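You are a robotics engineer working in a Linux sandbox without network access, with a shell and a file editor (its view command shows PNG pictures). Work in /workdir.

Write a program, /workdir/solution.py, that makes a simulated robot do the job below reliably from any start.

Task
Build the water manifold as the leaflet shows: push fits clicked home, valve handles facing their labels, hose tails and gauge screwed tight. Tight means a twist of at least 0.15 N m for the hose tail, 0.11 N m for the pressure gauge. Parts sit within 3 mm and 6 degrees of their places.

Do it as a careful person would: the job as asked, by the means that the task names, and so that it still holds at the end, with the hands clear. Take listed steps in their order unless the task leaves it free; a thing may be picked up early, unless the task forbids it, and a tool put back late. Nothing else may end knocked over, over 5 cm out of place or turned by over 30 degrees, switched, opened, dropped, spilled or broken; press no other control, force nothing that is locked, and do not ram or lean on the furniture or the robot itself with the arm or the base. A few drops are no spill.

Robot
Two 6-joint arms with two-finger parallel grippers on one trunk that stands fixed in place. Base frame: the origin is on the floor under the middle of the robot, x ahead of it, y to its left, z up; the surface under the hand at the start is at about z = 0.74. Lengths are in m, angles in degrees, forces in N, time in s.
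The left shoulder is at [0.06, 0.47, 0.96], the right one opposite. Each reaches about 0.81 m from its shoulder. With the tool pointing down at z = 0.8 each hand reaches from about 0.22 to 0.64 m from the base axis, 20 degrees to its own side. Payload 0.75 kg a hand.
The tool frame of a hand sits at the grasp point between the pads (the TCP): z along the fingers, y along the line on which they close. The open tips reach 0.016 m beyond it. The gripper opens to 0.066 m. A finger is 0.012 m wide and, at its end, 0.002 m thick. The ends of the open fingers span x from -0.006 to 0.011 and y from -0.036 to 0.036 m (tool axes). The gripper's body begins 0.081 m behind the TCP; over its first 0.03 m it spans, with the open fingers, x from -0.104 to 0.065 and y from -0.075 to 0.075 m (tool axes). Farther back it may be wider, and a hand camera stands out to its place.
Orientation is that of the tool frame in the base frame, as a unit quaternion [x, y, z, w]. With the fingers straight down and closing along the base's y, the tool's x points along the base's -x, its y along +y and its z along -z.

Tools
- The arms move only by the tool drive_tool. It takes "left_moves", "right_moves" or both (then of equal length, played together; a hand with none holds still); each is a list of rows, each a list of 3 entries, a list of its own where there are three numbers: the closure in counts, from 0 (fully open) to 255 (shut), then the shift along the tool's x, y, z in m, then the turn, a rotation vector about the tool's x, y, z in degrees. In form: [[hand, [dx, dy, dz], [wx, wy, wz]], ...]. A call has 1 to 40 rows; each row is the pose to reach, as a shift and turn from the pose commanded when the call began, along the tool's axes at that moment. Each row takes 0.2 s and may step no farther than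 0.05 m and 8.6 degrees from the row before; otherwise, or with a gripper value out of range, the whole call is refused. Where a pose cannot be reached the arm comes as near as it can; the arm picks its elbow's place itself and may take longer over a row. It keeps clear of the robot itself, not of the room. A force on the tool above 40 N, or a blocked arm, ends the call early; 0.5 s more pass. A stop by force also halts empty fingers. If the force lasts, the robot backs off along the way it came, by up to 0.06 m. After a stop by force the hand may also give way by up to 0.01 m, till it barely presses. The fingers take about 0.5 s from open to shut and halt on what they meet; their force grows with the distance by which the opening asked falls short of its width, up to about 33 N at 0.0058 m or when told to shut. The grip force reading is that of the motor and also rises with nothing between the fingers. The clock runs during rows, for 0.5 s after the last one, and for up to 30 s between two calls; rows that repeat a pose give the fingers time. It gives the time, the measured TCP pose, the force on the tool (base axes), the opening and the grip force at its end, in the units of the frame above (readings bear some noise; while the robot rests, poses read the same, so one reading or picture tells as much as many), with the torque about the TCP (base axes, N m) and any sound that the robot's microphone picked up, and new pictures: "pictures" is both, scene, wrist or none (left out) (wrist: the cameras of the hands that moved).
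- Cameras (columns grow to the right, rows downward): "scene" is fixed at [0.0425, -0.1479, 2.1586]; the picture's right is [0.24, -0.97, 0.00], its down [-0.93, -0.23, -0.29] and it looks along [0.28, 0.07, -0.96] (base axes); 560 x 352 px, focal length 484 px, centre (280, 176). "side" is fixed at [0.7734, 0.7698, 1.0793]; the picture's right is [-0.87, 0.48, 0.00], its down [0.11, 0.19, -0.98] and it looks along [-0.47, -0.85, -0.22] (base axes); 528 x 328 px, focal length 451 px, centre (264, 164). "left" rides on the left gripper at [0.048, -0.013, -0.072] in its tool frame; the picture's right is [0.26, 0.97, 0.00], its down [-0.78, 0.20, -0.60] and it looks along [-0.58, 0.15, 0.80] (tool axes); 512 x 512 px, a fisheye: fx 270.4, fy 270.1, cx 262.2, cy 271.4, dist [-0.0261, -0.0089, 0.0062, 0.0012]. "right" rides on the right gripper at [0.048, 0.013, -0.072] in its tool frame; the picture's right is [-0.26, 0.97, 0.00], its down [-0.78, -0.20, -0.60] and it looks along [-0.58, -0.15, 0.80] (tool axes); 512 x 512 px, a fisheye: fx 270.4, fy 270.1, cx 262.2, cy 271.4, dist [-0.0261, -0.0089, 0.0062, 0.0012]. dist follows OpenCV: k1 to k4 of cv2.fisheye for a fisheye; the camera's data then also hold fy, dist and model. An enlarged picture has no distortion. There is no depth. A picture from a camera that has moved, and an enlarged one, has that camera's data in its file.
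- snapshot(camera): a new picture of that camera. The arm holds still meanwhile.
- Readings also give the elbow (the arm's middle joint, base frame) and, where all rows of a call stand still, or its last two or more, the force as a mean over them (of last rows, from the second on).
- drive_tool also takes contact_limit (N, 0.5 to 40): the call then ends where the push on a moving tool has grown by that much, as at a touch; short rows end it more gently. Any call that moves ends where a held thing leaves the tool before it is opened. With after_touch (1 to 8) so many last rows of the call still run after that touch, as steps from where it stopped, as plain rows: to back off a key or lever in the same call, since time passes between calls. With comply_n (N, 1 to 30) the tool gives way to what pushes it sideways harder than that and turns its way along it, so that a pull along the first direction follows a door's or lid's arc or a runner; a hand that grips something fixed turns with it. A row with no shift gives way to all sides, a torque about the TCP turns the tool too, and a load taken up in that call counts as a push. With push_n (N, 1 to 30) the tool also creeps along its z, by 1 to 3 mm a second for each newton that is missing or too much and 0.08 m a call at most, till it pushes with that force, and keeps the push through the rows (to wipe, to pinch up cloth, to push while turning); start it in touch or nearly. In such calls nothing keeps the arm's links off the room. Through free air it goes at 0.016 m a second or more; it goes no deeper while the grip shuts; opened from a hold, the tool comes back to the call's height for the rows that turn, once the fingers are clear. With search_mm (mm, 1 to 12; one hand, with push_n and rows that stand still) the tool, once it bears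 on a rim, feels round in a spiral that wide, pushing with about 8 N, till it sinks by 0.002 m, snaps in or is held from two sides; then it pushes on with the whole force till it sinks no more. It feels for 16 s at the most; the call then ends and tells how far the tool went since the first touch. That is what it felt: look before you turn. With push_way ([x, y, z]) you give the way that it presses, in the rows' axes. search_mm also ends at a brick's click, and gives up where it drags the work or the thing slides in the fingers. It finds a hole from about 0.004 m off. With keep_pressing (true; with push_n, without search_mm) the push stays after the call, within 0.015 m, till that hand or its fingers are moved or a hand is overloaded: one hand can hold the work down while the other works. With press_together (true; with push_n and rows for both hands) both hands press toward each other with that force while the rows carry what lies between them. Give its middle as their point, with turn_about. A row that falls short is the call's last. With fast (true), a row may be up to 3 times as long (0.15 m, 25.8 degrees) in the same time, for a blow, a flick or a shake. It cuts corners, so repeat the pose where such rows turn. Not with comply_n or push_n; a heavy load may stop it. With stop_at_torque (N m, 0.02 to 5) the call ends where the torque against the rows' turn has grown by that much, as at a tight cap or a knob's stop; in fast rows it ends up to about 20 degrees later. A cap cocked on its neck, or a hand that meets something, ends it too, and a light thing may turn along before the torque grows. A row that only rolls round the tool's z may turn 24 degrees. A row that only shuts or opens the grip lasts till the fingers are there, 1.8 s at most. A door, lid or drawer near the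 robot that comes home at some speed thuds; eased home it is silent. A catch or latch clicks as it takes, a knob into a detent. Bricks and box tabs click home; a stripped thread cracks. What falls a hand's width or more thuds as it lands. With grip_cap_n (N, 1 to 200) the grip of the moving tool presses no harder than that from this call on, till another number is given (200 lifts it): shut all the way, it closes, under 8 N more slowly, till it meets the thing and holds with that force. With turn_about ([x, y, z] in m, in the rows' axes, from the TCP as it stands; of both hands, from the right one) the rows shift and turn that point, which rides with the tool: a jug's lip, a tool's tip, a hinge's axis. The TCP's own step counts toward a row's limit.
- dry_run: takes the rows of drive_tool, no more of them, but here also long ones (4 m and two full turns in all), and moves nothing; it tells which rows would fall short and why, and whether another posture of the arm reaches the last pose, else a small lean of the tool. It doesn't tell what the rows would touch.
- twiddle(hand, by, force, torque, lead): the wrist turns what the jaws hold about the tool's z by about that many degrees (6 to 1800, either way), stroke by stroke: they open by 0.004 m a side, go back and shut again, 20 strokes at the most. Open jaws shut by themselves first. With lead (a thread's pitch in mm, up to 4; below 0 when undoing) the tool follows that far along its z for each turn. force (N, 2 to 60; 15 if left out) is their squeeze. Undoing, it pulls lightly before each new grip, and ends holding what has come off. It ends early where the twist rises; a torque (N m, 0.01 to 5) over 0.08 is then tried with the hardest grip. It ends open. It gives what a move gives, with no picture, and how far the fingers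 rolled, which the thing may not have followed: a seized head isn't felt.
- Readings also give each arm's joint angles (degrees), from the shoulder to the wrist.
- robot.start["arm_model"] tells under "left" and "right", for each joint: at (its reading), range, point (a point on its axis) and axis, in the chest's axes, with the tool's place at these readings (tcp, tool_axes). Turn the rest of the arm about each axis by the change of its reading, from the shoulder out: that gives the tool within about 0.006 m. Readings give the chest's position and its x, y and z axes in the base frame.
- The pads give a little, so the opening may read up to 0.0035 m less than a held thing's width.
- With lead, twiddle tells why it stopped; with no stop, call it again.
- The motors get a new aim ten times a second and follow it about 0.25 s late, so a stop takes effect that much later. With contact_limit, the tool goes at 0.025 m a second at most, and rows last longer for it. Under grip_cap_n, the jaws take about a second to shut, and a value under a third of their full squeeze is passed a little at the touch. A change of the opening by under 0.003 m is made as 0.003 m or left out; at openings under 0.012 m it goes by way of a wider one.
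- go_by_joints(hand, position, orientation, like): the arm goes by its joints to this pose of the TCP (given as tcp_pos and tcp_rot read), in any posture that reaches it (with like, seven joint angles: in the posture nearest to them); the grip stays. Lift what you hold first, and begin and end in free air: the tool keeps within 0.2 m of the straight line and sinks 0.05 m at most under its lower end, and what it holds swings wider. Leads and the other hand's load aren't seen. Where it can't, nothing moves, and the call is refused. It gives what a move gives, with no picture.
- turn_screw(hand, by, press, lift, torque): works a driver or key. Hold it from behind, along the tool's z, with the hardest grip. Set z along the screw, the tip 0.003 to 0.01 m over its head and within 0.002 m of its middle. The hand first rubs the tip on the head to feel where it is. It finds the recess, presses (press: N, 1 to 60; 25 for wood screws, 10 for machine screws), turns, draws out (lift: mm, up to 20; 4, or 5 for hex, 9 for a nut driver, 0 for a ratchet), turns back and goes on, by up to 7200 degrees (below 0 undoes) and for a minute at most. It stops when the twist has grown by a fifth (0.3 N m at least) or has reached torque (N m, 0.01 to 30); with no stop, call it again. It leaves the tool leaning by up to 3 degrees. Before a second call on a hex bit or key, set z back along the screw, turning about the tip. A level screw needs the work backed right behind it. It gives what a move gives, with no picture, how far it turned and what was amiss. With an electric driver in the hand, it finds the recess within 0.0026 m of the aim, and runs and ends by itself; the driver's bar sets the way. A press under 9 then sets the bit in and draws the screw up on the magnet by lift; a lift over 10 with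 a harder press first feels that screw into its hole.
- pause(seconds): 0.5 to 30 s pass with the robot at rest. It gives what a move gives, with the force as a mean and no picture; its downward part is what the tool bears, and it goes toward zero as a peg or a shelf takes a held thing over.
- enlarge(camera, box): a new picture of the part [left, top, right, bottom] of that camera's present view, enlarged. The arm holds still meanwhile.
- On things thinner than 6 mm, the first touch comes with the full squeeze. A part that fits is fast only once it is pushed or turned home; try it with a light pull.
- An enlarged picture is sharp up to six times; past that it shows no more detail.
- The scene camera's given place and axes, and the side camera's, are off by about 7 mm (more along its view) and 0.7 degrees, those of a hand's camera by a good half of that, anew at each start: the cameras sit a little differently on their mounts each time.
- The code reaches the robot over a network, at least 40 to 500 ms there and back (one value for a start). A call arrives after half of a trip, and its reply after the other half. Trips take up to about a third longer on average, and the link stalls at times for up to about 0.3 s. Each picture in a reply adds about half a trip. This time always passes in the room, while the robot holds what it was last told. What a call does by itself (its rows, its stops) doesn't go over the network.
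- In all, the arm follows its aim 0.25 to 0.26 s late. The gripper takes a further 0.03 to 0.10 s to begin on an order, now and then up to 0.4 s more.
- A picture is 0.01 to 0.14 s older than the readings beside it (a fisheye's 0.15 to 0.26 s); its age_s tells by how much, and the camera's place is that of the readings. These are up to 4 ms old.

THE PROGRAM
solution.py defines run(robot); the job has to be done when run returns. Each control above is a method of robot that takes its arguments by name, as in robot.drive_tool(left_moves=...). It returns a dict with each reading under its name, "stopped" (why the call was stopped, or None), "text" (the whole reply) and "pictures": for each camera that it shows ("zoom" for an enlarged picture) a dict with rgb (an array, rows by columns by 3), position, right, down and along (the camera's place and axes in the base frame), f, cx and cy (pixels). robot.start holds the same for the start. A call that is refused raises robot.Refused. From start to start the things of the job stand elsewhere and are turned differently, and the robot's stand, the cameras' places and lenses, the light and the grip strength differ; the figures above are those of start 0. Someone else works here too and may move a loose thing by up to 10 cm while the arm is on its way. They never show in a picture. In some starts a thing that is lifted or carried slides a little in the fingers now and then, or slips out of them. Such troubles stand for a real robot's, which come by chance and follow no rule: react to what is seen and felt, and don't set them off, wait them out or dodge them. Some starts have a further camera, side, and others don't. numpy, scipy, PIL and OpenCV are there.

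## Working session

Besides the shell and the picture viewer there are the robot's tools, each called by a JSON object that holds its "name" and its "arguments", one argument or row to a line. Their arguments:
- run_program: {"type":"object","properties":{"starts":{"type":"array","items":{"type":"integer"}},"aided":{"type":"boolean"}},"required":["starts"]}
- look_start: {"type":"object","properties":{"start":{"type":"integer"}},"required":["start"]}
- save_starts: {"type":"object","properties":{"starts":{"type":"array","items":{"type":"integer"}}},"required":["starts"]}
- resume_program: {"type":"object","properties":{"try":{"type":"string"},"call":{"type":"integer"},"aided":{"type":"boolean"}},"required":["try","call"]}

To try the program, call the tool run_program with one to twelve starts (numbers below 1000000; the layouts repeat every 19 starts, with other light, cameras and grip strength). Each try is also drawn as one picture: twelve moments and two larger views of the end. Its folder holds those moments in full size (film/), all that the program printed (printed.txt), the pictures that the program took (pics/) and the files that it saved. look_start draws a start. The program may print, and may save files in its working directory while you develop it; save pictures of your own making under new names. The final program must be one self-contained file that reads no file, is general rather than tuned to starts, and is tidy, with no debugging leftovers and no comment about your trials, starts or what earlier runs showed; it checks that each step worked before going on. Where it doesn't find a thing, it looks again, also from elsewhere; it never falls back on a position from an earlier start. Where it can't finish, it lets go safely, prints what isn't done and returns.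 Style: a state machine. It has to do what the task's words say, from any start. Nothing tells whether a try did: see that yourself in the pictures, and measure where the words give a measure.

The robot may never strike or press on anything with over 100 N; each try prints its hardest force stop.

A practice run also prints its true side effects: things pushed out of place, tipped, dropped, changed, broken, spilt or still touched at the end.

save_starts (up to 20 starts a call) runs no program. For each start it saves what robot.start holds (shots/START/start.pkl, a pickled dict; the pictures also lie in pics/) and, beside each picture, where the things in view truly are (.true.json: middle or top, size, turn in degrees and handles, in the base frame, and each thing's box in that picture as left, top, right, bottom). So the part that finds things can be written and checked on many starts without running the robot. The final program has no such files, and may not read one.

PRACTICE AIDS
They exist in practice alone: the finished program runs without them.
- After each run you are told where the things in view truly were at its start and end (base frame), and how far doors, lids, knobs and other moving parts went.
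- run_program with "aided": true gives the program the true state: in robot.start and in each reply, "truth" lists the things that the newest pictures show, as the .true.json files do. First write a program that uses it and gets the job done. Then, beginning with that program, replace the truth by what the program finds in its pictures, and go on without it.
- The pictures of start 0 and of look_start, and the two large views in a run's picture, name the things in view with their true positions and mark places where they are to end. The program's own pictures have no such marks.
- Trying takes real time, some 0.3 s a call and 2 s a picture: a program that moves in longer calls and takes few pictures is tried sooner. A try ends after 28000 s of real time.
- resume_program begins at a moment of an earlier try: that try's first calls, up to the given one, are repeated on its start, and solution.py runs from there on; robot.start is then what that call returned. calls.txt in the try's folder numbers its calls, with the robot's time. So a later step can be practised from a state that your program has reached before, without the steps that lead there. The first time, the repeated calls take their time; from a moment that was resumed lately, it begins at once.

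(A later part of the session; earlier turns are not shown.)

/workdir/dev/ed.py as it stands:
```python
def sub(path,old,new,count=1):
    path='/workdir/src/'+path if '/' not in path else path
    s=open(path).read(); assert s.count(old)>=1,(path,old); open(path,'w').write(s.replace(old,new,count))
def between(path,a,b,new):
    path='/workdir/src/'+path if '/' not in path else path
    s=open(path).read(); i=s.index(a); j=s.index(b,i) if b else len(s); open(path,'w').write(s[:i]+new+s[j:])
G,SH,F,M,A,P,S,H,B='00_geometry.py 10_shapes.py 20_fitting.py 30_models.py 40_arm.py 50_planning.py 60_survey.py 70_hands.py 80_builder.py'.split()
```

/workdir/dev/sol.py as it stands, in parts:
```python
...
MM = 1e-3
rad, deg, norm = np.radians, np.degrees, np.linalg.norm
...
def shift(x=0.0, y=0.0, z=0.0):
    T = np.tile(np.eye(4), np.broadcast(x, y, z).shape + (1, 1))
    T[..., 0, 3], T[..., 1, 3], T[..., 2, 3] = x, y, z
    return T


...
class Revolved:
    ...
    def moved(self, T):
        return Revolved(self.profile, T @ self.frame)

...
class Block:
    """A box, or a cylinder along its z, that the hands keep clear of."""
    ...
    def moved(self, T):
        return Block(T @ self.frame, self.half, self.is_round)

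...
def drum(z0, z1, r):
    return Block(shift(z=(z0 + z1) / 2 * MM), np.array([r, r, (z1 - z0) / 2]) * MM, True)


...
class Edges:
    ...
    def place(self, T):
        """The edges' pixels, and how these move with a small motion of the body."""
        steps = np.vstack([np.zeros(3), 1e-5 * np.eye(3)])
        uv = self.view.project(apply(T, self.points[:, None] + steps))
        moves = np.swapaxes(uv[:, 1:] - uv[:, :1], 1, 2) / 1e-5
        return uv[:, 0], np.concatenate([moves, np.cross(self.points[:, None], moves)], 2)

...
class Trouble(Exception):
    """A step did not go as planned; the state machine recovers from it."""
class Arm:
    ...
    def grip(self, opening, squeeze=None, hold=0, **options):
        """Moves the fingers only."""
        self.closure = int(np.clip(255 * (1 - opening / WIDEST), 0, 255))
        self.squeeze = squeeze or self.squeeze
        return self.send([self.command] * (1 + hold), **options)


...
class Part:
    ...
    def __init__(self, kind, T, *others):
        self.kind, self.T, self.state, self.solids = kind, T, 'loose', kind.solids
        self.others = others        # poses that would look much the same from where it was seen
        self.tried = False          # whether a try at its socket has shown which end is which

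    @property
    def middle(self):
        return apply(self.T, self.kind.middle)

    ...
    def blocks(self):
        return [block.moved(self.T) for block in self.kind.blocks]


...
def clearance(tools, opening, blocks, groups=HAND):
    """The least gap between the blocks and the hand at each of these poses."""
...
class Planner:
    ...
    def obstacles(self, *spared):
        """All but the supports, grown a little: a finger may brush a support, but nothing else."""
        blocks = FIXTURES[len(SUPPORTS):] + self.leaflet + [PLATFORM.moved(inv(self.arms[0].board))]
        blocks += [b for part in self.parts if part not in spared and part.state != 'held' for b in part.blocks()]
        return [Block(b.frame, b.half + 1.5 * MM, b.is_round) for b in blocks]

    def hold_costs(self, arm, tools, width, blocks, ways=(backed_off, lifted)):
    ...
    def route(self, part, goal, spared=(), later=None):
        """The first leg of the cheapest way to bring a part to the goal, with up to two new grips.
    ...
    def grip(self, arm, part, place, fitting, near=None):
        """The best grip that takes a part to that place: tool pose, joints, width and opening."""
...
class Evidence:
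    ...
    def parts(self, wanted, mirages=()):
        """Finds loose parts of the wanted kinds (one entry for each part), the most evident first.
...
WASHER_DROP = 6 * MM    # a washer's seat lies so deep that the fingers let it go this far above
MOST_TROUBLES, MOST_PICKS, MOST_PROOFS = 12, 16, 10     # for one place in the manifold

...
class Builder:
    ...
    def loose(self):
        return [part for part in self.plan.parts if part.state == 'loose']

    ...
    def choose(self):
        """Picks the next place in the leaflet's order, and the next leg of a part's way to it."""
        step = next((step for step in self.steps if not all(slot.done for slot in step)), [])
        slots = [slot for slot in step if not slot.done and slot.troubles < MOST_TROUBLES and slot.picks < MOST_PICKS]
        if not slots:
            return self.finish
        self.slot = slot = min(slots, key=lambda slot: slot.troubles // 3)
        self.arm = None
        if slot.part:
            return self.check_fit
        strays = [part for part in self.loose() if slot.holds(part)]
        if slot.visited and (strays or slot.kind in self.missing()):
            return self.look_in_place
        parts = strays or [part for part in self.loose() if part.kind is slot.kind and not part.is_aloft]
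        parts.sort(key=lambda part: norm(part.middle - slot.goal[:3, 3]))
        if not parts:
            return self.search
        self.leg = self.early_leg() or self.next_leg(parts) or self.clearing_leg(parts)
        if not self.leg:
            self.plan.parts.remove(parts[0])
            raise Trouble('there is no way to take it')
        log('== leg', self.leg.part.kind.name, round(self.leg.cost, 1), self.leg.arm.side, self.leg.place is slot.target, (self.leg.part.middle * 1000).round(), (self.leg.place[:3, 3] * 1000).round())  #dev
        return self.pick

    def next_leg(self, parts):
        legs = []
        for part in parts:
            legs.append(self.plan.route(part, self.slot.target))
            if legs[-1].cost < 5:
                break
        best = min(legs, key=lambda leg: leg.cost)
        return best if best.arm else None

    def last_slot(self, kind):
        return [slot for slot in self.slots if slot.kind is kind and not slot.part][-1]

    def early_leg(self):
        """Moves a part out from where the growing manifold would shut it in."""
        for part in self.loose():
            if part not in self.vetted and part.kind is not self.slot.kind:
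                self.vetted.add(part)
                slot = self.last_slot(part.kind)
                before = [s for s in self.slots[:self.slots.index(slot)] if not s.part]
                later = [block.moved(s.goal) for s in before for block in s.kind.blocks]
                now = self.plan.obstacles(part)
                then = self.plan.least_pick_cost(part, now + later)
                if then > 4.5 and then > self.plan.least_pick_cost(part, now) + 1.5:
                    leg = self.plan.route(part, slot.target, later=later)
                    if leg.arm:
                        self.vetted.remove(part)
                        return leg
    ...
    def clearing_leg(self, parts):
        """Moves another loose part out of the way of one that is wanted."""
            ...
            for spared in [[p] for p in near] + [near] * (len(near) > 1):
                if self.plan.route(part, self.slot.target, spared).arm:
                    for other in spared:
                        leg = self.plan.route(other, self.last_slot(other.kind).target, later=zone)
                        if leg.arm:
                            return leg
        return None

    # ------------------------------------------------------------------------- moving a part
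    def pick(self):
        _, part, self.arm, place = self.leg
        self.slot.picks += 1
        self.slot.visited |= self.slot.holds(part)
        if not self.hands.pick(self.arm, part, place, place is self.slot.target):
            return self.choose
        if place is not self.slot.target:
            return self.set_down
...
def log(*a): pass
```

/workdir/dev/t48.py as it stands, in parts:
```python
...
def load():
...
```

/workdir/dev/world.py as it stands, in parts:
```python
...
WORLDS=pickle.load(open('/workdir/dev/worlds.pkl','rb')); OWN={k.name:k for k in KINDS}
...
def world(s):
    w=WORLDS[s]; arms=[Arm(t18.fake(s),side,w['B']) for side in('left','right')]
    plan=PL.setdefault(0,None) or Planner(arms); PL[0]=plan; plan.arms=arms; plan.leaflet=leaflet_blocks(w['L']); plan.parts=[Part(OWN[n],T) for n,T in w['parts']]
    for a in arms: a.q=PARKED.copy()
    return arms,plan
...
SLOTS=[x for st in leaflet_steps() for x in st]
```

```bash
cd /workdir && cat src/70_hands.py; cat dev/t75.py; cat dev/world.py; cat dev/RESUME 2>/dev/null
```

```text
# ------------------------------------------------------------------------------------ looking
PARKED = np.array([84.0, -40, 128, 0, 88, 0])
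LEAST_SHARE, FAIR_SHARE, GOOD_SHARE = 0.35, 0.52, 0.6      # of a part's edges: it is seen at all, fairly, beyond doubt


class Eyes:
    """Measures through the cameras of the hands, and keeps track of what a hand holds."""

    def __init__(self, robot, plan):
        self.robot, self.plan, self.arms = robot, plan, plan.arms
        self.held = self.in_hand = None     # the part in a hand, and its pose in the tool's frame

    def find_mount(self, arm):
        """Where the hand camera really sits, from where it sees the open finger tips.

        The brighter of two pictures, pixel by pixel, leaves little but the fingers dark."""
        picture = dict(arm.grip(WIDEST, 200, hold=1, pictures='wrist')['pictures'][arm.side])
        if self.robot.start[arm.side + '_opening'] > WIDEST - MM and arm.side in self.robot.start['pictures']:
            picture['rgb'] = np.maximum(picture['rgb'], self.robot.start['pictures'][arm.side]['rgb'])
        view = View(picture)
        stated = inv(view.stated) @ forward(arm.side, arm.q)
        tips = finger_solids(WIDEST, FINGER[:2], 0)
        starts = [search([view], tips, shift(z=k * 0.006) @ stated, spread(3, 0.1, inv(stated))) for k in range(-2, 3)]
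        fits = [refine([view], tips, stated, spread(4, 0.3, inv(stated)), start=start) for start in starts]
        arm.mount = max(fits, key=lambda fit: fit.share).T
        log('mount', arm.side, [round(fit.share, 2) for fit in fits], show(inv(stated) @ arm.mount))  #dev

    def fixed(self, *spared):
        """The solids of the board, with the bodies of the parts that are fast on it."""
        return BOARD + [p.solids[0].moved(p.T) for p in self.plan.parts if p.state == 'fast' and p not in spared]

    def scenery(self, seen, *spared):
        """What a camera that sees the board at that pose may see besides the fixed solids."""
        parts = [p for p in self.plan.parts if p not in spared and p is not self.held]
        return [(TABLE, seen)] + [(p.solids[p.state == 'fast':], seen @ p.T) for p in parts]

    def around(self, arm, *spared):
        """The same for a hand's camera, with the fingers and what they hold."""
        bodies = self.scenery(inv(arm.camera()), *spared) + [(finger_solids(arm.opening), arm.mount)]
        if self.held and self.held not in spared:
            bodies.append((self.held.solids, arm.mount @ self.in_hand))
        return bodies

    def evidence(self, arm, view, *spared):
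        seen = inv(arm.camera())
        evidence = Evidence(view, seen, [(self.fixed(*spared) + TRIM, seen)] + self.around(arm, *spared), arm.tint)
        arm.tint = evidence.tint
        return evidence

    def fit(self, arm, view, part, T, doubt):
        """Fits a part that is expected at T on the board; gives its pose there and the fit."""
        seen = inv(arm.camera())
        fit = align([view], part.solids, seen @ T, doubt, self.around(arm, part) + [(self.fixed(part), seen)])
        return arm.camera() @ fit.T, fit

    def look(self, arm):
        """Takes a picture once the arm is at rest, and corrects the arm's calibration by the board in it."""
        if arm.side not in arm.reply.get('pictures', {}):
            arm.send([arm.command] * 2, pictures='wrist')
        view = View(arm.reply['pictures'][arm.side])
        doubt = 2 * arm.board_doubt() + spread(1.5, 0.5, arm.tool())
        at_hand = adjoint(inv(arm.tool())) @ doubt @ adjoint(inv(arm.tool())).T
        unsure = np.trace(at_hand[:3, :3]) > (4.5 * MM) ** 2
        for method in (refine, align)[int(unsure):]:
            fit = method([view], self.fixed(), inv(arm.camera()), doubt, self.around(arm))
            log('    look', arm.side, method.__name__, round(fit.share, 2), round(fit.count), show(inv(arm.tool()) @ arm.camera() @ fit.T @ arm.tool()))  #dev
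            if fit.share > 0.55 and fit.count > 60:
                arm.calibrate(fit)
                break
        return view

    def close_up(self, arm, view, points, margin):
        """An enlarged picture of some points on the board, with a margin around them."""
        seen = apply(inv(arm.camera()), np.reshape(points, (-1, 3)))
        uv, reach = view.project(seen), view.f * margin / norm(seen, axis=1)[:, None]
        low, high = (uv - reach).min(0), (uv + reach).max(0)
        half = np.clip((high - low).max() / 2, 45, 150)
        corner = np.clip((low + high) / 2 - half, 0, view.size - 2 * half)
        box = np.r_[corner, corner + 2 * half].round().astype(int).tolist()
        return View(self.robot.enlarge(camera=arm.side, box=box)['pictures']['zoom'])

    def locate(self, arm, part):
        """Corrects a resting part's pose by a close look, or forgets the part if it is not there.

        It is sought as it was seen before, then in each way to rest, then leaning on something."""
        kind, view = part.kind, self.look(arm)
        for _ in range(3):
            before = part.middle
            close = self.evidence(arm, self.close_up(arm, view, before, kind.size + 0.015), part)
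            guesses = [part.T, *part.others] + [kind.reversed(part.T)] * (kind.family == 'riser')
            poses, share = close.judge(kind, [guesses], 4)
            log('locate', kind.name, close.table, round(close.cover(kind, poses[0]), 2), show(inv(shift(*before)) @ poses[0] @ inv(part.T) @ shift(*before)))  #dev
            if share < GOOD_SHARE:
                options = [close.measure(kind, close.scan(kind, seed)) for seed in close.seeds(kind)[:2]]
                poses, share = close.judge(kind, [[poses[0]] + [found[0] for found, _ in options]], 2)
                log('  again', close.table, round(close.cover(kind, poses[0]), 2), show(inv(shift(*before)) @ poses[0] @ inv(part.T) @ shift(*before)))  #dev
            if share < FAIR_SHARE and kind is not WASHER and not part.is_aloft:
                T, better = close.leaning(kind, before)
                log('  leaning', round(better, 2), round(close.cover(kind, T), 2), (apply(T, kind.middle) * 1000).round(), angle_between(T[:3, 2], [0, 0, 1]).round())  #dev
                if better > max(GOOD_SHARE, share + 0.15):
                    poses, share = [T], better
            note_fit(self, arm, close.view, part, part.T, poses[0], share)  #dev
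            if share < LEAST_SHARE or (share + close.cover(kind, poses[0]) < 0.45 and not part.is_aloft):
                break
            swapped = part.tried and poses[0][:3, 2] @ part.T[:3, 2] < 0
            part.T, part.others = kind.reversed(poses[0]) if swapped else poses[0], ()
            tell(arm, part)  #dev
            if norm(part.middle - before) < 0.008:
                return
        self.plan.parts.remove(part)
        self.plan.mirages.append(part)
        raise Trouble(f'the {kind.name} is not where it was seen')

    def see_held(self, arm, view, mm, degrees):
        """Measures how the held part sits between the fingers; it may have slid there."""
        part, T = self.held, arm.tool() @ self.in_hand
        close, fits = self.close_up(arm, view, apply(T, part.kind.corners), 0.008), []
        for mm, degrees, discount in ((mm, degrees, 0), (6, 14, 0.06)):
            doubt = spread([mm, 0.5, mm], [1, degrees, 1], inv(self.in_hand))
            found, fit = self.fit(arm, close, part, T, doubt + spread(0, [0, 0, degrees * (not part.kind.is_round)]))
            log('held', part.kind.name, round(fit.share, 2), round(fit.count), show(inv(arm.tool()) @ found @ inv(self.in_hand)))  #dev
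            fits.append((fit.share - discount, found))
            if fit.share > GOOD_SHARE + 0.1:
                break
        share, found = max(fits, key=lambda option: option[0])
        note_fit(self, arm, close, part, T, found, share)  #dev
        if share < LEAST_SHARE:
            raise Trouble(f'the {part.kind.name} is not seen in the hand')
        self.in_hand = inv(arm.tool()) @ found

    def see_manifold(self, arm, view, point, reach=0.03):
        """How far from its nominal place this arm now finds a point of the manifold, and the close-up of it."""
        close = self.close_up(arm, view, point, reach)
        doubt = arm.board_doubt() + spread(0.7, 0.1, shift(*point))
        fit = refine([view, close], self.fixed(), inv(arm.camera()), doubt, self.around(arm), reaches=(6, 3))
        log('    shift', round(fit.share, 2), round(fit.count), ((apply(arm.camera() @ fit.T, point) - point) * 1000).round(1))  #dev
        if fit.share < LEAST_SHARE:
            raise Trouble('the manifold is not where it was seen')
        return shift(*apply(arm.camera() @ fit.T, point) - point), close

    def see_standing(self, arm, part, goal):
        """Measures a part that stands in or near its place; gives its pose and whether it showed beyond doubt."""
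        kind = part.kind
        moved, close = self.see_manifold(arm, self.look(arm), part.middle, kind.size + 0.008)
        T = moved @ upright_to(part.T, shift(*goal[:2, 3], part.T[2, 3]))
        evidence = self.evidence(arm, close, part)
        if not kind.is_round:
            T = T @ rz(max(np.arange(-180, 180, 6.0), key=lambda a: evidence.handle(kind, T @ rz(a)) - abs(a) / 400))
        options = [self.fit(arm, close, part, T, spread([1, 1, 2.5], [1.5, 1.5, 5]))]
        if kind is WASHER:
            askew = sorted((T @ wedged for wedged in WEDGED), key=lambda T: -evidence.ring(T)[0])[:5]
            options += [self.fit(arm, close, part, T, spread(1.5, 8, shift(*kind.middle))) for T in askew]
            log('  rings', [(round(fit.share, 2), *np.round(evidence.ring(T), 2)) for T, fit in options])  #dev
            options = [(T, fit) for T, fit in options if evidence.ring(T)[1] > 0.7]
        if not options:
            return None, False
        found, fit = max(options, key=lambda option: option[1].share + (kind is WASHER and evidence.ring(option[0])[0]))
        sure = fit.share > 0.55
        if not kind.is_round:
            sure = sure and fit.cov[5, 5] < rad(0.5) ** 2 and evidence.handle(kind, found) > 0.1
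        log('  standing', kind.name, [round(fit.share, 2)], sure, 0 if kind.is_round else round(evidence.handle(kind, found), 2), show(inv(goal) @ inv(moved) @ found), deg(np.sqrt(fit.cov[5, 5])).round(2))  #dev
        note_fit(self, arm, close, part, T, found, fit.share)  #dev
        tell(arm, part)  #dev
        return (inv(moved) @ found, sure) if fit.share > LEAST_SHARE else (None, False)


# ----------------------------------------------------------------------------------- handling
Stroke = collections.namedtuple('Stroke', 'arm axis tool width opening angle')


class Hands(Eyes):
    """Moves the arms among the parts, and the parts with them."""

    def __init__(self, robot, plan):
        super().__init__(robot, plan)
        self.width = None       # of the grip on the held part
        self.way_back = None    # the tool's pose and joints at which to be rid of it

    def travel(self, arm, q):
        """Takes an arm to joint angles by a free path, with the other arm out of the way."""
        if not np.isfinite(q).all():
            raise Trouble(f'the {arm.side} arm cannot reach there')
        if q is not PARKED:
            self.park(*(other for other in self.arms if other is not arm))
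        for stop in self.plan.path(arm, q, [part_spheres(self.held.kind, self.in_hand)] if self.held else []):
            if self.held:
                arm.glide(stop)
            else:
                arm.go(stop)

    def park(self, *arms):
        for arm in arms:
            if np.abs(arm.q - PARKED).max() > 5:
                self.travel(arm, PARKED)

    def go_and_look(self, arms, target, azimuth, lean, distance):
        """Points the best placed of the arms' cameras at a target; gives that arm and its view."""
        views = [self.plan.viewpoint(arm, target, azimuth, lean, distance) for arm in arms]
        (cost, q), arm = min(zip(views, arms), key=lambda option: option[0][0])
        if np.isinf(cost):
            return None, None
        self.travel(arm, q)
        if arm.mount is None:
            self.find_mount(arm)
        return arm, self.look(arm)

    def approach(self, arm, tool, q, opening):
        """Brings the open fingers before a grip."""
        self.travel(arm, arm.joints(backed_off(tool), q[4] < 0))
        arm.grip(opening, 200, hold=1, pictures='wrist')

    @staticmethod
    def reach(arm, tool):
        """Moves the open fingers in around a part."""
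        arm.line(tool @ shift(z=-0.03))
        arm.line(tool, pace=0.005, wrench=np.zeros(6), contact_limit=20)
        if norm(arm.tool()[:3, 3] - tool[:3, 3]) > 0.007:
            raise Trouble(f'something is in the way of the {arm.side} hand')
        miss = arm.settle(np.zeros(3), tool[:3, 3], 1.2 * MM, 0 if arm.reply['stopped'] else 2)
        log('   reach miss', (miss * 1000).round(1), 'lean', angle_between(tool[:3, 2], [0, 0, -1]).round(), arm.q.round())  #dev

    @staticmethod
    def clasp(arm, kind, width):
        """Shuts the fingers on a part."""
        arm.grip(0, kind.squeeze, hold=1)
        if not -0.007 < arm.opening - width < 0.003:
            raise Trouble(f'the fingers did not close on the {kind.name}')

    @staticmethod
    def withdraw(arm, opening):
        """Opens the fingers and backs away along them."""
        arm.grip(opening, 200, hold=1)
        arm.line(backed_off(arm.tool()), pace=0.014, hold=2, pictures='wrist')

    def pick(self, arm, part, place, fitting):
        """Takes a part with a grip that suits the place it is bound for, and lifts it.

        Gives False if a close look shows that it lies otherwise, so that there is no such grip."""
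        kind, near = part.kind, None
        for _ in range(5):
            grip = self.plan.grip(arm, part, place, fitting, near)
            if grip is None:
                return False
            tool, q, self.width, opening = grip
            if near is not None and np.abs(q - near).max() < 20:
                break
            self.approach(arm, tool, q, opening)
            self.locate(arm, part)
            near = q
        else:
            raise Trouble(f'the {kind.name} looks different from each side')
        if abs(arm.opening - opening) > 2 * MM:
            arm.grip(opening)
        self.reach(arm, tool)
        self.clasp(arm, kind, self.width)
        log('pick', kind.name, arm.side, 'width', self.width, arm.opening, arm.reply[arm.side + '_finger_force'])  #dev
        self.held, self.in_hand, self.way_back, part.state = part, inv(tool) @ part.T, (tool, q), 'held'
        if kind is WASHER:
            across, squash = self.in_hand[1, :3] * [1, 1, 0], 0.9 * max(1 - arm.opening / self.width, 0)
            part.solids = [WASHER.solids[0].moved(pose(np.eye(3) - squash * np.outer(across, across), (0, 0, 0)))]
        arm.line(lifted(arm.tool()), pace=0.015, hold=2, pictures='wrist')
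        try:
            self.see_held(arm, self.look(arm), 3, 6)
        except Trouble:     # it may have been propped up in an odd way, and would be so again
            self.way_back = self.plan.refuge(arm, part, tool, self.width) or self.way_back
            raise
        return True

    def carry(self, arm, place, height, fitting=False):
        """Brings the held part over a place; gives the tool's pose there and how wide to open."""
        cost, tool, q, opening = self.plan.placing(arm, self.held, self.in_hand, self.width, place, fitting)
        if np.isinf(cost):
            raise Trouble(f'the {self.held.kind.name} cannot be held at its place')
        self.travel(arm, arm.joints(lifted(tool), q[4] < 0))
        arm.line(shift(z=height) @ tool, hold=2, pictures='wrist')
        return tool, opening

    def let_go(self, arm, opening, state, T):
        part = self.held
        part.T, part.state, part.solids, self.held = T, state, part.kind.solids, None
        self.withdraw(arm, opening)

    def lower(self, arm, T, opening):
        """Lets the held part down till it rests at T, and leaves it there."""
        low = shift(z=-0.3 * MM) @ T
        arm.line(low @ inv(self.in_hand), pace=0.005)
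        miss = arm.settle(self.in_hand[:3, 3], low[:3, 3], MM, 2)
        log('set down', (miss * 1000).round(1), arm.force.round(1))  #dev
        self.let_go(arm, opening, 'loose', T)

    def set_down(self, arm, place):
        part = self.held
        tool, opening = self.carry(arm, place, 0.015)
        self.see_held(arm, self.look(arm), 1.5, 3)
        self.lower(arm, upright_to(tool @ self.in_hand, place), opening)
        self.locate(arm, part)

    def put_back(self, arm):
        """Lays the held part down as it was taken."""
        tool, q = self.way_back
        self.travel(arm, arm.joints(lifted(tool), q[4] < 0))
        corners = apply(tool @ self.in_hand, self.held.kind.corners)
        rise = np.clip((ground(corners[:, :2], -2 * MM) - corners[:, 2]).max(), 0, 0.02)
        self.lower(arm, shift(z=rise) @ tool @ self.in_hand, open_width(self.width, FINGER_GAPS[1]))

    def offer(self, arm, goal, height, carrier):
        """Holds the part over the mouth of its place, which lies so high over the goal and may be a carrier's.

        Gives the part's pose at the goal as this arm finds it, the mouth's offset and how wide to open there."""
        tool, opening = self.carry(arm, goal, height + 0.008, True)
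        view = self.look(arm)
        self.see_held(arm, view, 1.5, 3)
        moved, close = self.see_manifold(arm, view, goal[:3, 3] + [0, 0, height - 0.012])
        aside = np.zeros(2)
        if carrier:
            socket = inv(carrier.T) @ shift(*carrier.T[:2, 3], SOCKET_TOP * MM)
            found, fit = self.fit(arm, close, carrier, moved @ carrier.T, spread(0.3, [1, 1, 0.5], socket))
            aside = (apply(found @ inv(carrier.T), carrier.mouth) - apply(moved, carrier.mouth))[:2] * (fit.share > 0.5)
            log('    carrier', round(fit.share, 2), (aside * 1000).round(1))  #dev
        return upright_to(tool @ self.in_hand, moved @ goal), aside, opening

    def enter(self, arm, place, height, depth):
        """Lines the held part up so high over a place, and lowers it by the depth."""
        arm.line(shift(z=height + 0.003) @ place @ inv(self.in_hand), pace=0.004)
        arm.settle(self.in_hand[:3, 3], place[:3, 3] + [0, 0, height + 0.002], 0.8 * MM, 3)
        state(arm, self, place, 'offered')  #dev
        arm.line(shift(z=height - depth) @ place @ inv(self.in_hand), pace=0.003)
        state(arm, self, place, 'lowered')  #dev

    def height(self, arm, place):
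        return (arm.tool() @ self.in_hand)[2, 3] - place[2, 3]

    @staticmethod
    def bearing_down(arm, axis, force):
        """The wrench about the TCP of a push down an upright axis."""
        return np.r_[0, 0, -force, np.cross(axis[:3, 3] - arm.tool()[:3, 3], [0, 0, -force])]

    def push(self, arm, place, force):
        """Pushes the held part a step down toward its place, with about that force."""
        tool = shift(z=self.height(arm, place) - 0.003) @ place @ inv(self.in_hand)
        arm.follow([arm.joints(tool)], hold=1, wrench=self.bearing_down(arm, place, force))
        state(arm, self, place, f'push {force}')  #dev
        if arm.opening < self.width / 2 and 'snap' not in arm.heard:
            raise Trouble(f'the {self.held.kind.name} slipped out of the fingers')

    @staticmethod
    def ease(arm):
        """Takes the push off, and leaves the hand where it is."""
        arm.way *= 0.3
        arm.follow([arm.q], wrench=np.zeros(6))

    def take_standing(self, part, angle):
        """Puts open fingers around a part on the manifold, to turn it by the angle or a part of it."""
        stroke = self.plan.stroke(part, angle)
        if stroke is None:
            raise Trouble(f'no grip to turn the {part.kind.name}')
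        arm, tool, q, width, opening, angle = stroke
        self.approach(arm, tool, q, opening)
        moved = self.see_manifold(arm, self.look(arm), part.middle - [0, 0, 0.012])[0]
        self.reach(arm, moved @ tool)
        log('  stroke', arm.side, 'width', width, 'angle', round(angle, 1))  #dev
        return Stroke(arm, moved @ part.T, moved @ tool, width, opening, angle)

    @staticmethod
    def swing(stroke, start, end, pace=6.5, **options):
        """Turns the hand about the stroke's axis from one angle to another; gives the angle reached."""
        arm, axis, tool = stroke[:3]
        angles = np.linspace(start, end, int(abs(end - start) / pace) + 2)[1:]
        arm.follow(arm.joints(axis @ rz(angles) @ inv(axis) @ tool), **options)
        middle = (start + end) / 2
        return middle + wrap(heading((arm.tool() @ inv(tool))[:3, 0]) - middle)

    def turn_pressing(self, stroke, angle, force, steps=1, **options):
        """Swings the hand in so many steps while it bears down with that force.

        Gives the angle reached, and the mean moment about the axis in the later steps: infinity if its rise
        stopped them."""
        arm, ends, moments = stroke.arm, np.linspace(0, angle, steps + 1), []
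        for start, end in zip(ends, ends[1:]):
            turned = self.swing(stroke, start, end, wrench=self.bearing_down(arm, stroke.axis, force), **options)
            stopped = arm.reply['stopped']
            if stopped and 'torque' not in stopped:
                raise Trouble(f'the {arm.side} arm was {stopped}')
            if stopped:
                return turned, np.inf
            moments.append(arm.torque[2] + np.cross(arm.tool()[:3, 3] - stroke.axis[:3, 3], arm.force)[2])
        log(f'  turned {turned:.1f} of {angle:.1f} F{force} Fz {arm.force[2]:.0f}', np.round(moments, 2), show(inv(stroke.axis @ rz(turned)) @ arm.tool() @ inv(stroke.tool) @ stroke.axis), arm.opening)  #dev
        return turned, np.mean(moments[steps // 2:])

    def friction(self, stroke, angle, **options):
        """The moment that the joints' friction alone makes when the open hand swings so."""
        turned, moment = self.turn_pressing(stroke, angle, 0, **options)
        self.swing(stroke, turned, 0)
        return moment

    def wrench_on(self, stroke, kind, angle, force, **options):
        """Grips, bears down, turns and lets go; gives the angle turned and the moment."""
        arm = stroke.arm
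        self.clasp(arm, kind, stroke.width)
        for share in (0.5, 1) if force > 10 else ():
            stroke = stroke._replace(tool=shift(z=-0.5 * MM) @ stroke.tool)
            self.swing(stroke, 0, 0, hold=1, wrench=self.bearing_down(arm, stroke.axis, share * force))
        turned, moment = self.turn_pressing(stroke, angle, force, **options)
        if np.isfinite(moment):
            self.ease(arm)
        arm.grip(stroke.opening, 200, hold=1)
        return turned, moment
from world import *
import time
WORLDS[7019]=pickle.load(open('/workdir/dev/w7019.pkl','rb'))
_fake=t18.fake; t18.fake=lambda s:_fake(s%19)
arms,plan=world(7019)
P={p.kind.name:p for p in plan.parts}; red,yel,blue=P['red riser'],P['yellow riser'],P['blue riser']
def report(part,blocks,what):
    g=plan.grips[part.kind]
    for arm in arms:
        c=plan.grip_costs(arm,part.kind,[part.T],blocks,np.isfinite(g.cost))[0][0]+g.cost
        n=np.isfinite(c).sum(); 
        if n:
            k=np.unravel_index(c.argmin(),c.shape); tool=part.T@g.poses[k]
            print(part.kind.name,what,arm.side,'n',n,'best',c.min().round(1),'lean',g.lean[k[0]],'roll',g.roll[k[0]],'width',g.width[k[0]],'z',tool[:3,2].round(2),'y',tool[:3,1].round(2), 'ends',np.isfinite(c[np.abs(g.roll)==90]).sum())
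        else: print(part.kind.name,what,arm.side,'none')
for part,other in((red,yel),(yel,red)):
    report(part,plan.obstacles(part),'all'); report(part,plan.obstacles(part,blue),'no blue'); report(part,plan.obstacles(part,other,blue),'no other')
    L=plan.leaflet; plan.leaflet=[]; report(part,plan.obstacles(part,blue),'no leaflet'); plan.leaflet=L
from truth import *
import t18,sol
sol.log=lambda *a:None
WORLDS=pickle.load(open('/workdir/dev/worlds.pkl','rb')); OWN={k.name:k for k in KINDS}
def leaflet_blocks(L): return [box((0,30),(-215,215),(-10,305)).moved(L)]
PL={}
def world(s):
    w=WORLDS[s]; arms=[Arm(t18.fake(s),side,w['B']) for side in('left','right')]
    plan=PL.setdefault(0,None) or Planner(arms); PL[0]=plan; plan.arms=arms; plan.leaflet=leaflet_blocks(w['L']); plan.parts=[Part(OWN[n],T) for n,T in w['parts']]
    for a in arms: a.q=PARKED.copy()
    return arms,plan
def dumped(path):
    d=pickle.load(open(path if path.startswith('/') else '/workdir/runs/'+path,'rb')); arms,plan=world(0)
    for a,(side,q,board,offsets,opening,mount) in zip(arms,d['arms']): a.q,a.board,a.offsets,a.opening,a.mount=q,board,offsets,opening,mount
    plan.leaflet=[Block(f,h) for f,h in d['leaflet']]; plan.parts=[]
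    for n,T,st in d['parts']: p=Part(OWN[n],T); p.state=st; plan.parts.append(p)
    return arms,plan,d
SLOTS=[x for st in leaflet_steps() for x in st]
/workdir/dev/ck_6006_7.pkl 8
```

```bash
cd /workdir && ls runs/040_start7019 && sed -n 1,60p runs/040_start7019/printed.txt && sed -n 20,70p runs/040_start7019/calls.txt | cut -c1-200; cat build.py; cat dev/log.py | head -120
```

```text
calls.txt
film
film.png
pics
printed.txt
solution.py
red riser: the left arm was stopped in row 5 (left hand): the held thing left the tool; the commanded pose is now the measured one
yellow riser: there is no way to take it
yellow riser: there is no way to take it
yellow riser: there is no way to take it
yellow riser: there is no way to take it
yellow riser: there is no way to take it
yellow riser: there is no way to take it
yellow riser: there is no way to take it
yellow riser: there is no way to take it
yellow riser: there is no way to take it
yellow riser: there is no way to take it
yellow riser: there is no way to take it
yellow riser: there is no way to take it
Not done: red riser, yellow riser, red valve, blue valve, yellow valve, strainer washer on the red valve, strainer washer on the blue valve, strainer washer on the yellow valve, hose tail on the yellow valve, hose tail on the blue valve, hose tail on the red valve, pressure gauge
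20 36.4 s go_by_joints
21 37.5 s drive_tool
22 40.9 s go_by_joints
23 42.0 s drive_tool
24 46.4 s go_by_joints
25 48.5 s go_by_joints
26 50.2 s go_by_joints
27 51.5 s drive_tool
28 51.9 s enlarge
29 53.6 s drive_tool
30 55.8 s drive_tool
31 56.7 s drive_tool
32 57.6 s drive_tool
33 58.9 s drive_tool
34 60.9 s drive_tool
35 61.2 s enlarge
36 66.0 s drive_tool
37 67.5 s drive_tool
38 68.9 s drive_tool
39 71.7 s go_by_joints
40 71.8 s snapshot
41 72.3 s enlarge
42 72.7 s enlarge
43 73.0 s enlarge
44 73.3 s enlarge
45 73.6 s enlarge
46 74.0 s enlarge
47 74.3 s enlarge
48 107.2 s go_by_joints
49 108.9 s drive_tool
50 109.3 s enlarge
51 110.9 s drive_tool
52 113.1 s drive_tool
53 114.0 s drive_tool
54 114.9 s drive_tool
55 116.3 s drive_tool
56 118.2 s drive_tool
57 118.5 s enlarge
58 122.2 s drive_tool
59 123.7 s drive_tool
60 124.1 s enlarge
61 125.6 s drive_tool
62 126.5 s drive_tool
63 127.4 s drive_tool
64 129.5 s drive_tool
65 131.5 s drive_tool
66 131.8 s enlarge
67 150.1 s go_by_joints
68 151.2 s drive_tool
69 151.6 s enlarge
70 153.3 s drive_tool
"""build.py [extra.py ...]: joins src/*.py into dev/sol.py; with extras (or 'final') also into solution.py. 'final' drops the lines marked #dev"""
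import glob,sys
s='\n\n\n'.join(open(f).read().strip('\n') for f in sorted(glob.glob('/workdir/src/[0-9]*.py')))+'\n'
open('/workdir/dev/sol.py','w').write(s+'\ndef log(*a): pass\n')
if sys.argv[1:]==['final']:
    open('/workdir/solution.py','w').write(''.join(l for l in s.splitlines(True) if not l.rstrip().endswith('#dev')))
elif sys.argv[1:]:
    open('/workdir/solution.py','w').write(s+''.join('\n\n'+open(f).read() for f in sys.argv[1:]))
import sys,pickle,time,traceback
sys.path.insert(0,'/workdir/dev')
LOG=open('log.txt','w'); CLOCK=[0.0]; CALLS=[]; DEV={}
def log(*a): print(f'{CLOCK[0]:6.1f}',*a,file=LOG,flush=True)
def show(T):
    d=untwist(T); return f'{(d[:3]*1000).round(1)} {deg(d[3:]).round(1)}'
np.set_printoptions(suppress=True,linewidth=200,precision=3,legacy="1.25")
_take=Arm.take
def take(arm,reply):
    r=_take(arm,reply); CLOCK[0]=reply.get('t',CLOCK[0])
    if reply.get('stopped') and 'torque grew' not in reply['stopped']: log('STOP',reply['stopped'])
    for line in reply.get('text','').splitlines():
        if line.startswith('heard') or not line.startswith(('t:','left_','right_','chest','truth','stopped')) and line.strip() and 'joints allow' not in line: log('  TEXT',line[:200])
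    CALLS.append((CLOCK[0],arm.side,getattr(arm,'command',None),arm.q,arm.force,arm.torque,arm.opening))
    return r
Arm.take=take
def state(arm,H,goal,t):
    T=arm.tool()@H.in_hand; log('   ',t,show(inv(shift(*goal[:3,3]))@T@inv(goal)@shift(*goal[:3,3])),'F',arm.force.round(1),'T',arm.torque.round(2))
def tell(arm,part,what=''):
    tr=arm.reply.get('truth') or []
    for x in tr:
        if x['name']=='manifold pipe': DEV['B']=shift(x['centre'][0],x['centre'][1],0.74)@rz(wrap(2*(x['yaw']+90))/2)
    if not tr or 'B' not in DEV: return
    for x in tr:
        c=apply(inv(DEV['B']),x['centre'])
        if 'manifold' not in x['name'] and norm((c-part.middle)*[1,1,0.3])<0.02: what+=f" | {x['name'].split()[-1]} {(c*1000).round()} y{x['yaw']+90:.0f} t{x.get('tilt')}"
    log('  truth',what,'mine',(part.middle*1000).round())
FITS=[]
def note_fit(H,arm,view,part,T,T2,share):
    if share<0.55 and len(FITS)<24:
        import truth
        seen=inv(arm.camera()); o=H.around(arm,part)+[(H.fixed(part),seen)]
        FITS.append(truth.label(truth.draw(view,[(part.solids,seen@T,(255,0,0)),(part.solids,seen@T2,(0,255,0))],o,gamma=0.6),f'{CLOCK[0]:.0f} {part.kind.name} {share:.2f}'))
def dump_world(plan,name,**more):
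    pickle.dump(dict(parts=[(p.kind.name,p.T,p.state) for p in plan.parts],leaflet=[(b.frame,b.half) for b in plan.leaflet],arms=[(a.side,a.q,a.board,a.offsets,a.opening,a.mount) for a in plan.arms],**more),open(f'{name}{CLOCK[0]:.0f}.pkl','wb'))
_path=Planner.path
def path_(plan,arm,goal,load=()):
    t=time.process_time()
    try: r=_path(plan,arm,goal,load)
    except Trouble: dump_world(plan,'path',side=arm.side,goal=goal,load=load); raise
    if load or len(r)>2: log('    path',len(r),'top',arm.tool(r)[:,2,3].max().round(2),round(time.process_time()-t,1))
    return r
Planner.path=path_
_recover=Builder.recover
def recover(b): dump_world(b.plan,'trouble',in_hand=b.hands.in_hand); return _recover(b)
Builder.recover=recover
class Counted:
    """counts the calls, so that a checkpoint knows where to resume"""
    def __init__(self,robot): self._r=robot; self.start=robot.start; self.Refused=robot.Refused; self.n=0
    def __getattr__(self,name):
        f=getattr(self._r,name)
        def g(**k): r=f(**k); self.n+=1; return r
        return g
_choose=Builder.choose
def choose(b):
    done=sum(s.done for s in b.slots)
    if done>=DEV.get('stop',99): return b.finish
    if done!=DEV.get('done') and all(a.mount is not None for a in b.arms):
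        DEV['done']=done; P=b.plan.parts
        st=dict(parts=[(p.kind.name,p.T,p.state,p.others) for p in P],slots=[(P.index(s.part) if s.part else None,s.done,s.turned) for s in b.slots],
            arms=[{k:v for k,v in vars(a).items() if k not in('robot','reply')} for a in b.arms],leaflet=[(x.frame,x.half) for x in b.plan.leaflet],sightings=b.sightings,
            start={k:v for k,v in b.robot.start.items()},B=DEV.get('B'),n=b.robot.n)
        st['start']['pictures']={k:{} for k in st['start']['pictures']}
        pickle.dump(st,open(f'ck{done}.pkl','wb')); log('CHECKPOINT',done,'call',b.robot.n)
    return _choose(b)
Builder.choose=choose
def resumed(robot,path):
    path,*stop=path.split(); DEV['stop']=int((stop+[99])[0])
    st=pickle.load(open(path,'rb')); now=robot.pause(seconds=0.5); robot.start=dict(st['start']); robot.n+=st['n']; b=Builder(robot); own={k.name:k for k in KINDS}
    for n,T,state,others in st['parts']: p=Part(own[n],T,*others); p.state=state; b.plan.parts.append(p)
    for s,(i,done,turned) in zip(b.slots,st['slots']): s.part,s.done,s.turned=None if i is None else b.plan.parts[i],done,turned
    for a,v in zip(b.arms,st['arms']): vars(a).update(v); a.take(now)
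    b.plan.leaflet=[Block(f,h) for f,h in st['leaflet']]; b.leaflet=b.plan.leaflet[0].frame@shift(-15*MM,0,-147.5*MM); b.sightings=st['sightings']; b.start=b.choose; b.vetted=set(b.loose())
    if st['B'] is not None: DEV['B']=st['B']
    return b
def run(robot):
    import truth,os
    t0=time.process_time(); w0=time.time(); robot=Counted(robot)
    for x in robot.start.get('truth') or []:
        if x['name']=='manifold pipe': DEV['B']=shift(x['centre'][0],x['centre'][1],0.74)
    try: (resumed(robot,open('/workdir/dev/RESUME').read().strip()) if robot.start.get('t',1)>1 else Builder(robot)).run()
    except Exception: log(traceback.format_exc()); print(traceback.format_exc()[-600:])
    log('cpu',round(time.process_time()-t0),'wall',round(time.time()-w0))
    pickle.dump(CALLS,open('calls.pkl','wb'))
    if FITS: truth.sheet(FITS,4,'fits.png',0.6)
```

```bash
cd /workdir && OMP_NUM_THREADS=1 python build.py >/dev/null; cmp solution.py final_v2.py; cd dev && OMP_NUM_THREADS=1 timeout 300 python t75.py; python - <<'E'
import pickle,numpy as np
w=pickle.load(open('/workdir/dev/w7019.pkl','rb'))
for n,T in w['parts']: print(n,(T[:3,3]*1000).round(),T[:3,2].round(2))
E
```

```text
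red riser all left none
red riser all right none
red riser no blue left none
red riser no blue right none
red riser no other left n 12 best 8.7 lean 90.0 roll 90.0 width 0.055 z [ 0.45 -0.23 -0.86] y [ 0.28  0.95 -0.12] ends 4
red riser no other right none
red riser no leaflet left none
red riser no leaflet right none
yellow riser all left none
yellow riser all right none
yellow riser no blue left none
yellow riser no blue right none
yellow riser no other left n 34 best 6.2 lean 95.0 roll 0.0 width 0.025 z [ 0.43 -0.26 -0.86] y [ 0.79 -0.35  0.5 ] ends 0
yellow riser no other right none
yellow riser no leaflet left none
yellow riser no leaflet right none
yellow valve [ 38. 427.  20.] [-0.98 -0.22 -0.01]
red valve [-149.  210.   31.] [ 0.16 -0.99  0.  ]
blue valve [-141.  341.   32.] [-0.36 -0.93 -0.  ]
blue riser [86. 58. 24.] [0.74 0.68 0.01]
gauge adaptor [-128. -209.   28.] [0.96 0.27 0.01]
yellow riser [197. 195.  14.] [-0.39 -0.92 -0.02]
hose tail [-121. -283.   36.] [ 0.61 -0.7  -0.38]
pressure gauge [ 108. -315.   12.] [0.   0.01 1.  ]
hose tail [-176.   71.   36.] [-0.03 -0.92 -0.38]
hose tail [-176.  -69.   36.] [ 0.04  0.93 -0.37]
red riser [153. 139.  18.] [ 0.28  0.95 -0.12]
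strainer washer [-195. -129.    0.] [ 0. -0.  1.]
strainer washer [-175. -210.   12.] [0.01 0.01 1.  ]
strainer washer [ 107. -164.   12.] [0. 0. 1.]
```

```bash
cd /workdir && cat dev/ed.py && grep -n "class Block" -A42 src/10_shapes.py && grep -n "blocks" src/30_models.py | head -20 && grep -n "def drum" -A6 src/*.py
```

```text
def sub(path,old,new,count=1):
    path='/workdir/src/'+path if '/' not in path else path
    s=open(path).read(); assert s.count(old)>=1,(path,old); open(path,'w').write(s.replace(old,new,count))
def between(path,a,b,new):
    path='/workdir/src/'+path if '/' not in path else path
    s=open(path).read(); i=s.index(a); j=s.index(b,i) if b else len(s); open(path,'w').write(s[:i]+new+s[j:])
G,SH,F,M,A,P,S,H,B='00_geometry.py 10_shapes.py 20_fitting.py 30_models.py 40_arm.py 50_planning.py 60_survey.py 70_hands.py 80_builder.py'.split()
128:class Block:
129-    """A box, or a cylinder along its z, that the hands keep clear of."""
130-
131-    def __init__(self, frame, half, is_round=False):
132-        self.frame, self.back, self.half, self.is_round = frame, inv(frame), np.array(half), is_round
133-
134-    def moved(self, T):
135-        return Block(T @ self.frame, self.half, self.is_round)
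136-
137-    def distance(self, points):
138-        x, y, z = self.back[:3, :3] @ points.T + self.back[:3, 3:]
139-        z = np.abs(z) - self.half[2]
140-        if self.is_round:
141-            x = np.sqrt(x * x + y * y) - self.half[0]
142-            y = np.minimum(x, 0)
143-            inside = np.maximum(x, z)
144-        else:
145-            x, y = np.abs(x) - self.half[0], np.abs(y) - self.half[1]
146-            inside = np.maximum(np.maximum(x, y), z)
147-        x, y, z = np.maximum(x, 0), np.maximum(y, 0), np.maximum(z, 0)
148-        return np.sqrt(x * x + y * y + z * z) + np.minimum(inside, 0)
149-
150-
151-def box(x, y, z):
152-    ranges = np.array([x, y, z]) * MM
153-    return Block(shift(*ranges.mean(1)), np.abs(np.diff(ranges)[:, 0]) / 2)
154-
155-
156-def drum(z0, z1, r):
157-    return Block(shift(z=(z0 + z1) / 2 * MM), np.array([r, r, (z1 - z0) / 2]) * MM, True)
158-
159-
81:        self.blocks = [drum(*d) for d in hull] + [box(*b) for b in handle]
src/10_shapes.py:156:def drum(z0, z1, r):
src/10_shapes.py-157-    return Block(shift(z=(z0 + z1) / 2 * MM), np.array([r, r, (z1 - z0) / 2]) * MM, True)
src/10_shapes.py-158-
src/10_shapes.py-159-
```

View /workdir/runs/040_start7019/film.png

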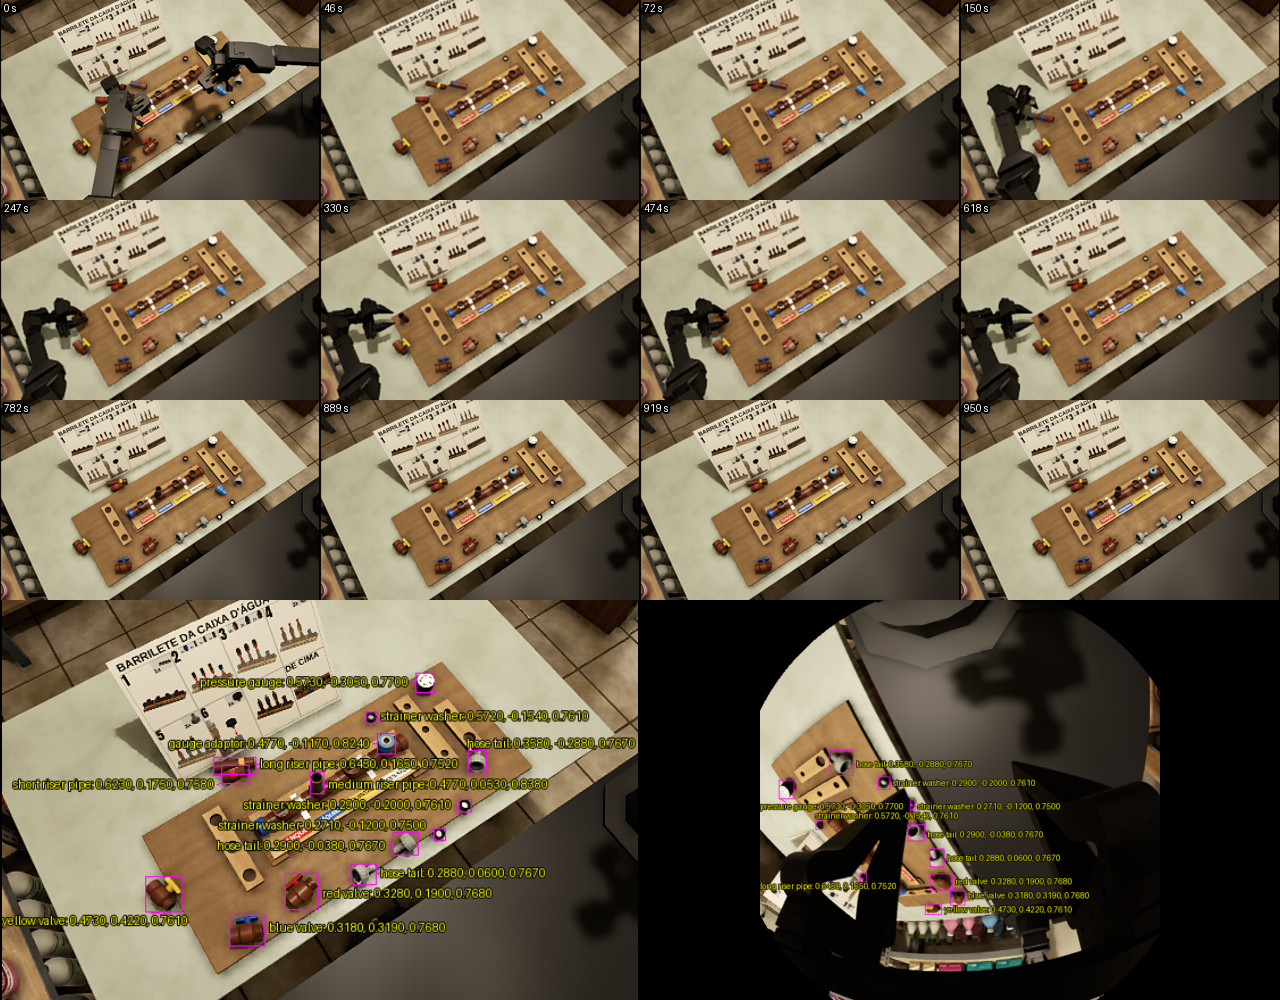

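```bash
cd /workdir && cat > /tmp/e1.py <<'E'
from ed import *
sub(P,"""        self.tried = False          # whether a try at its socket has shown which end is which
""","""        self.tried = False          # whether a try at its socket has shown which end is which
        self.give = 0               # how far a finger may nudge it aside
""")
sub(P,"""        return [block.moved(self.T) for block in self.kind.blocks]
""","""        return [block.moved(self.T).grown(-self.give) for block in self.kind.blocks]
""")
sub(P,"""        return [Block(b.frame, b.half + 1.5 * MM, b.is_round) for b in blocks]
""","""        return [block.grown(1.5 * MM) for block in blocks]
""")
sub(SH,"""        return Block(T @ self.frame, self.half, self.is_round)
""","""        return Block(T @ self.frame, self.half, self.is_round)

    def grown(self, margin):
        return Block(self.frame, self.half + margin, self.is_round)
""")
sub(B,"""MOST_TROUBLES, MOST_PICKS""","""NUDGES = np.array([0, 3, 6, 10]) * MM       # how far a finger may push aside what a wanted part lies against
MOST_TROUBLES, MOST_PICKS""")
sub(B,"""        self.leg = self.early_leg() or self.next_leg(parts) or self.clearing_leg(parts)
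        if not self.leg:
            self.plan.parts.remove(parts[0])
            raise Trouble('there is no way to take it')
        log('== leg', self.leg.part.kind.name, round(self.leg.cost, 1), self.leg.arm.side, self.leg.place is slot.target, (self.leg.part.middle * 1000).round(), (self.leg.place[:3, 3] * 1000).round())  #dev
        return self.pick
""","""        for give in NUDGES:
            for part in self.plan.parts:
                part.give = give * (part.state == 'loose' and any(norm(p.middle - part.middle) < 0.07 for p in parts))
            self.leg = self.early_leg() or self.next_leg(parts) or self.clearing_leg(parts)
            if self.leg:
                log('== leg', self.leg.part.kind.name, round(self.leg.cost, 1), self.leg.arm.side, self.leg.place is slot.target, (self.leg.part.middle * 1000).round(), (self.leg.place[:3, 3] * 1000).round(), 'give', give)  #dev
                return self.pick
        self.plan.parts.remove(parts[0])
        raise Trouble('there is no way to take it')
""")
between(B,"""        for part in parts:
            near = sorted(""","""    # ------------------------------------------------------------------------- moving a part""","""        for part in parts:
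            zone = [drum(0, 25, 90).moved(shift(*part.middle[:2]))]
            for other in self.blockers(part):
                leg = self.plan.route(other, self.last_slot(other.kind).target, later=zone)
                if leg.arm:
                    return leg
        return None

    def blockers(self, part):
        \"\"\"The loose parts that shut a part in: each that does so alone, or else a few that do so together.\"\"\"
        def frees(spared):
            return self.plan.route(part, self.slot.target, spared).arm is not None

        near = sorted((p for p in self.loose() if p is not part and norm(p.middle - part.middle) < 0.2),
                      key=lambda p: norm(p.middle - part.middle))
        if not frees(near):
            return []
        alone = [other for other in near if frees([other])]
        for other in [] if alone else near[::-1]:
            if frees([p for p in near if p is not other]):
                near.remove(other)
        return alone or near

""")
E
PYTHONPATH=dev python /tmp/e1.py && python build.py && cat > dev/t81.py <<'E'
from world import *
import time
WORLDS[7019]=pickle.load(open('/workdir/dev/w7019.pkl','rb'))
_fake=t18.fake; t18.fake=lambda s:_fake(s%19)
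arms,plan=world(7019)
P={p.kind.name:p for p in plan.parts}; red,yel,blue=P['red riser'],P['yellow riser'],P['blue riser']
for give in (0,3,6,8,10,12):
  for part,other,slot in((red,yel,SLOTS[0]),(yel,red,SLOTS[2])):
    part.give=0; other.give=give*MM; t=time.time()
    leg=plan.route(part,slot.target)
    s=''
    if leg.arm:
        tool,q,w,o=plan.grip(leg.arm,part,leg.place,leg.place is slot.target); other.give=0
        s=f"z {tool[:3,2].round(2)} y {tool[:3,1].round(2)} w {w} o {o:.3f} true gap {clearance(tool[None],o,other.blocks())[0]*1000:.1f}"
    print(give,part.kind.name,round(leg.cost,1),leg.arm and leg.arm.side,leg.place is slot.target,s,round(time.time()-t,1))
    other.give=0
E
cd dev && OMP_NUM_THREADS=1 timeout 500 python t81.py
```

```text
0 red riser inf None False  0.0
0 yellow riser inf None False  0.0
3 red riser 39.1 left False z [ 0.45 -0.23 -0.86] y [ 0.28  0.95 -0.12] w 0.055 o 0.066 true gap -2.9 5.9
3 yellow riser inf None False  0.0
6 red riser 22.3 left False z [ 0.45 -0.23 -0.86] y [ 0.28  0.95 -0.12] w 0.055 o 0.066 true gap -2.9 5.7
6 yellow riser inf None False  0.0
8 red riser 21.8 left True z [ 0.14 -0.42 -0.9 ] y [-0.94  0.24 -0.26] w 0.025 o 0.033 true gap -7.8 5.7
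8 yellow riser 28.8 left False z [ 0.32 -0.45 -0.83] y [ 0.79 -0.35  0.5 ] w 0.025 o 0.033 true gap -7.3 8.2
10 red riser 21.8 left True z [ 0.14 -0.42 -0.9 ] y [-0.94  0.24 -0.26] w 0.025 o 0.033 true gap -7.8 5.7
10 yellow riser 22.7 left False z [ 0.43 -0.26 -0.86] y [-0.79  0.35 -0.5 ] w 0.025 o 0.033 true gap -8.7 8.3
12 red riser 21.8 left True z [ 0.14 -0.42 -0.9 ] y [-0.94  0.24 -0.26] w 0.025 o 0.033 true gap -7.8 5.9
12 yellow riser 14.4 left False z [ 0.43 -0.26 -0.86] y [ 0.79 -0.35  0.5 ] w 0.025 o 0.033 true gap -9.9 8.6
```

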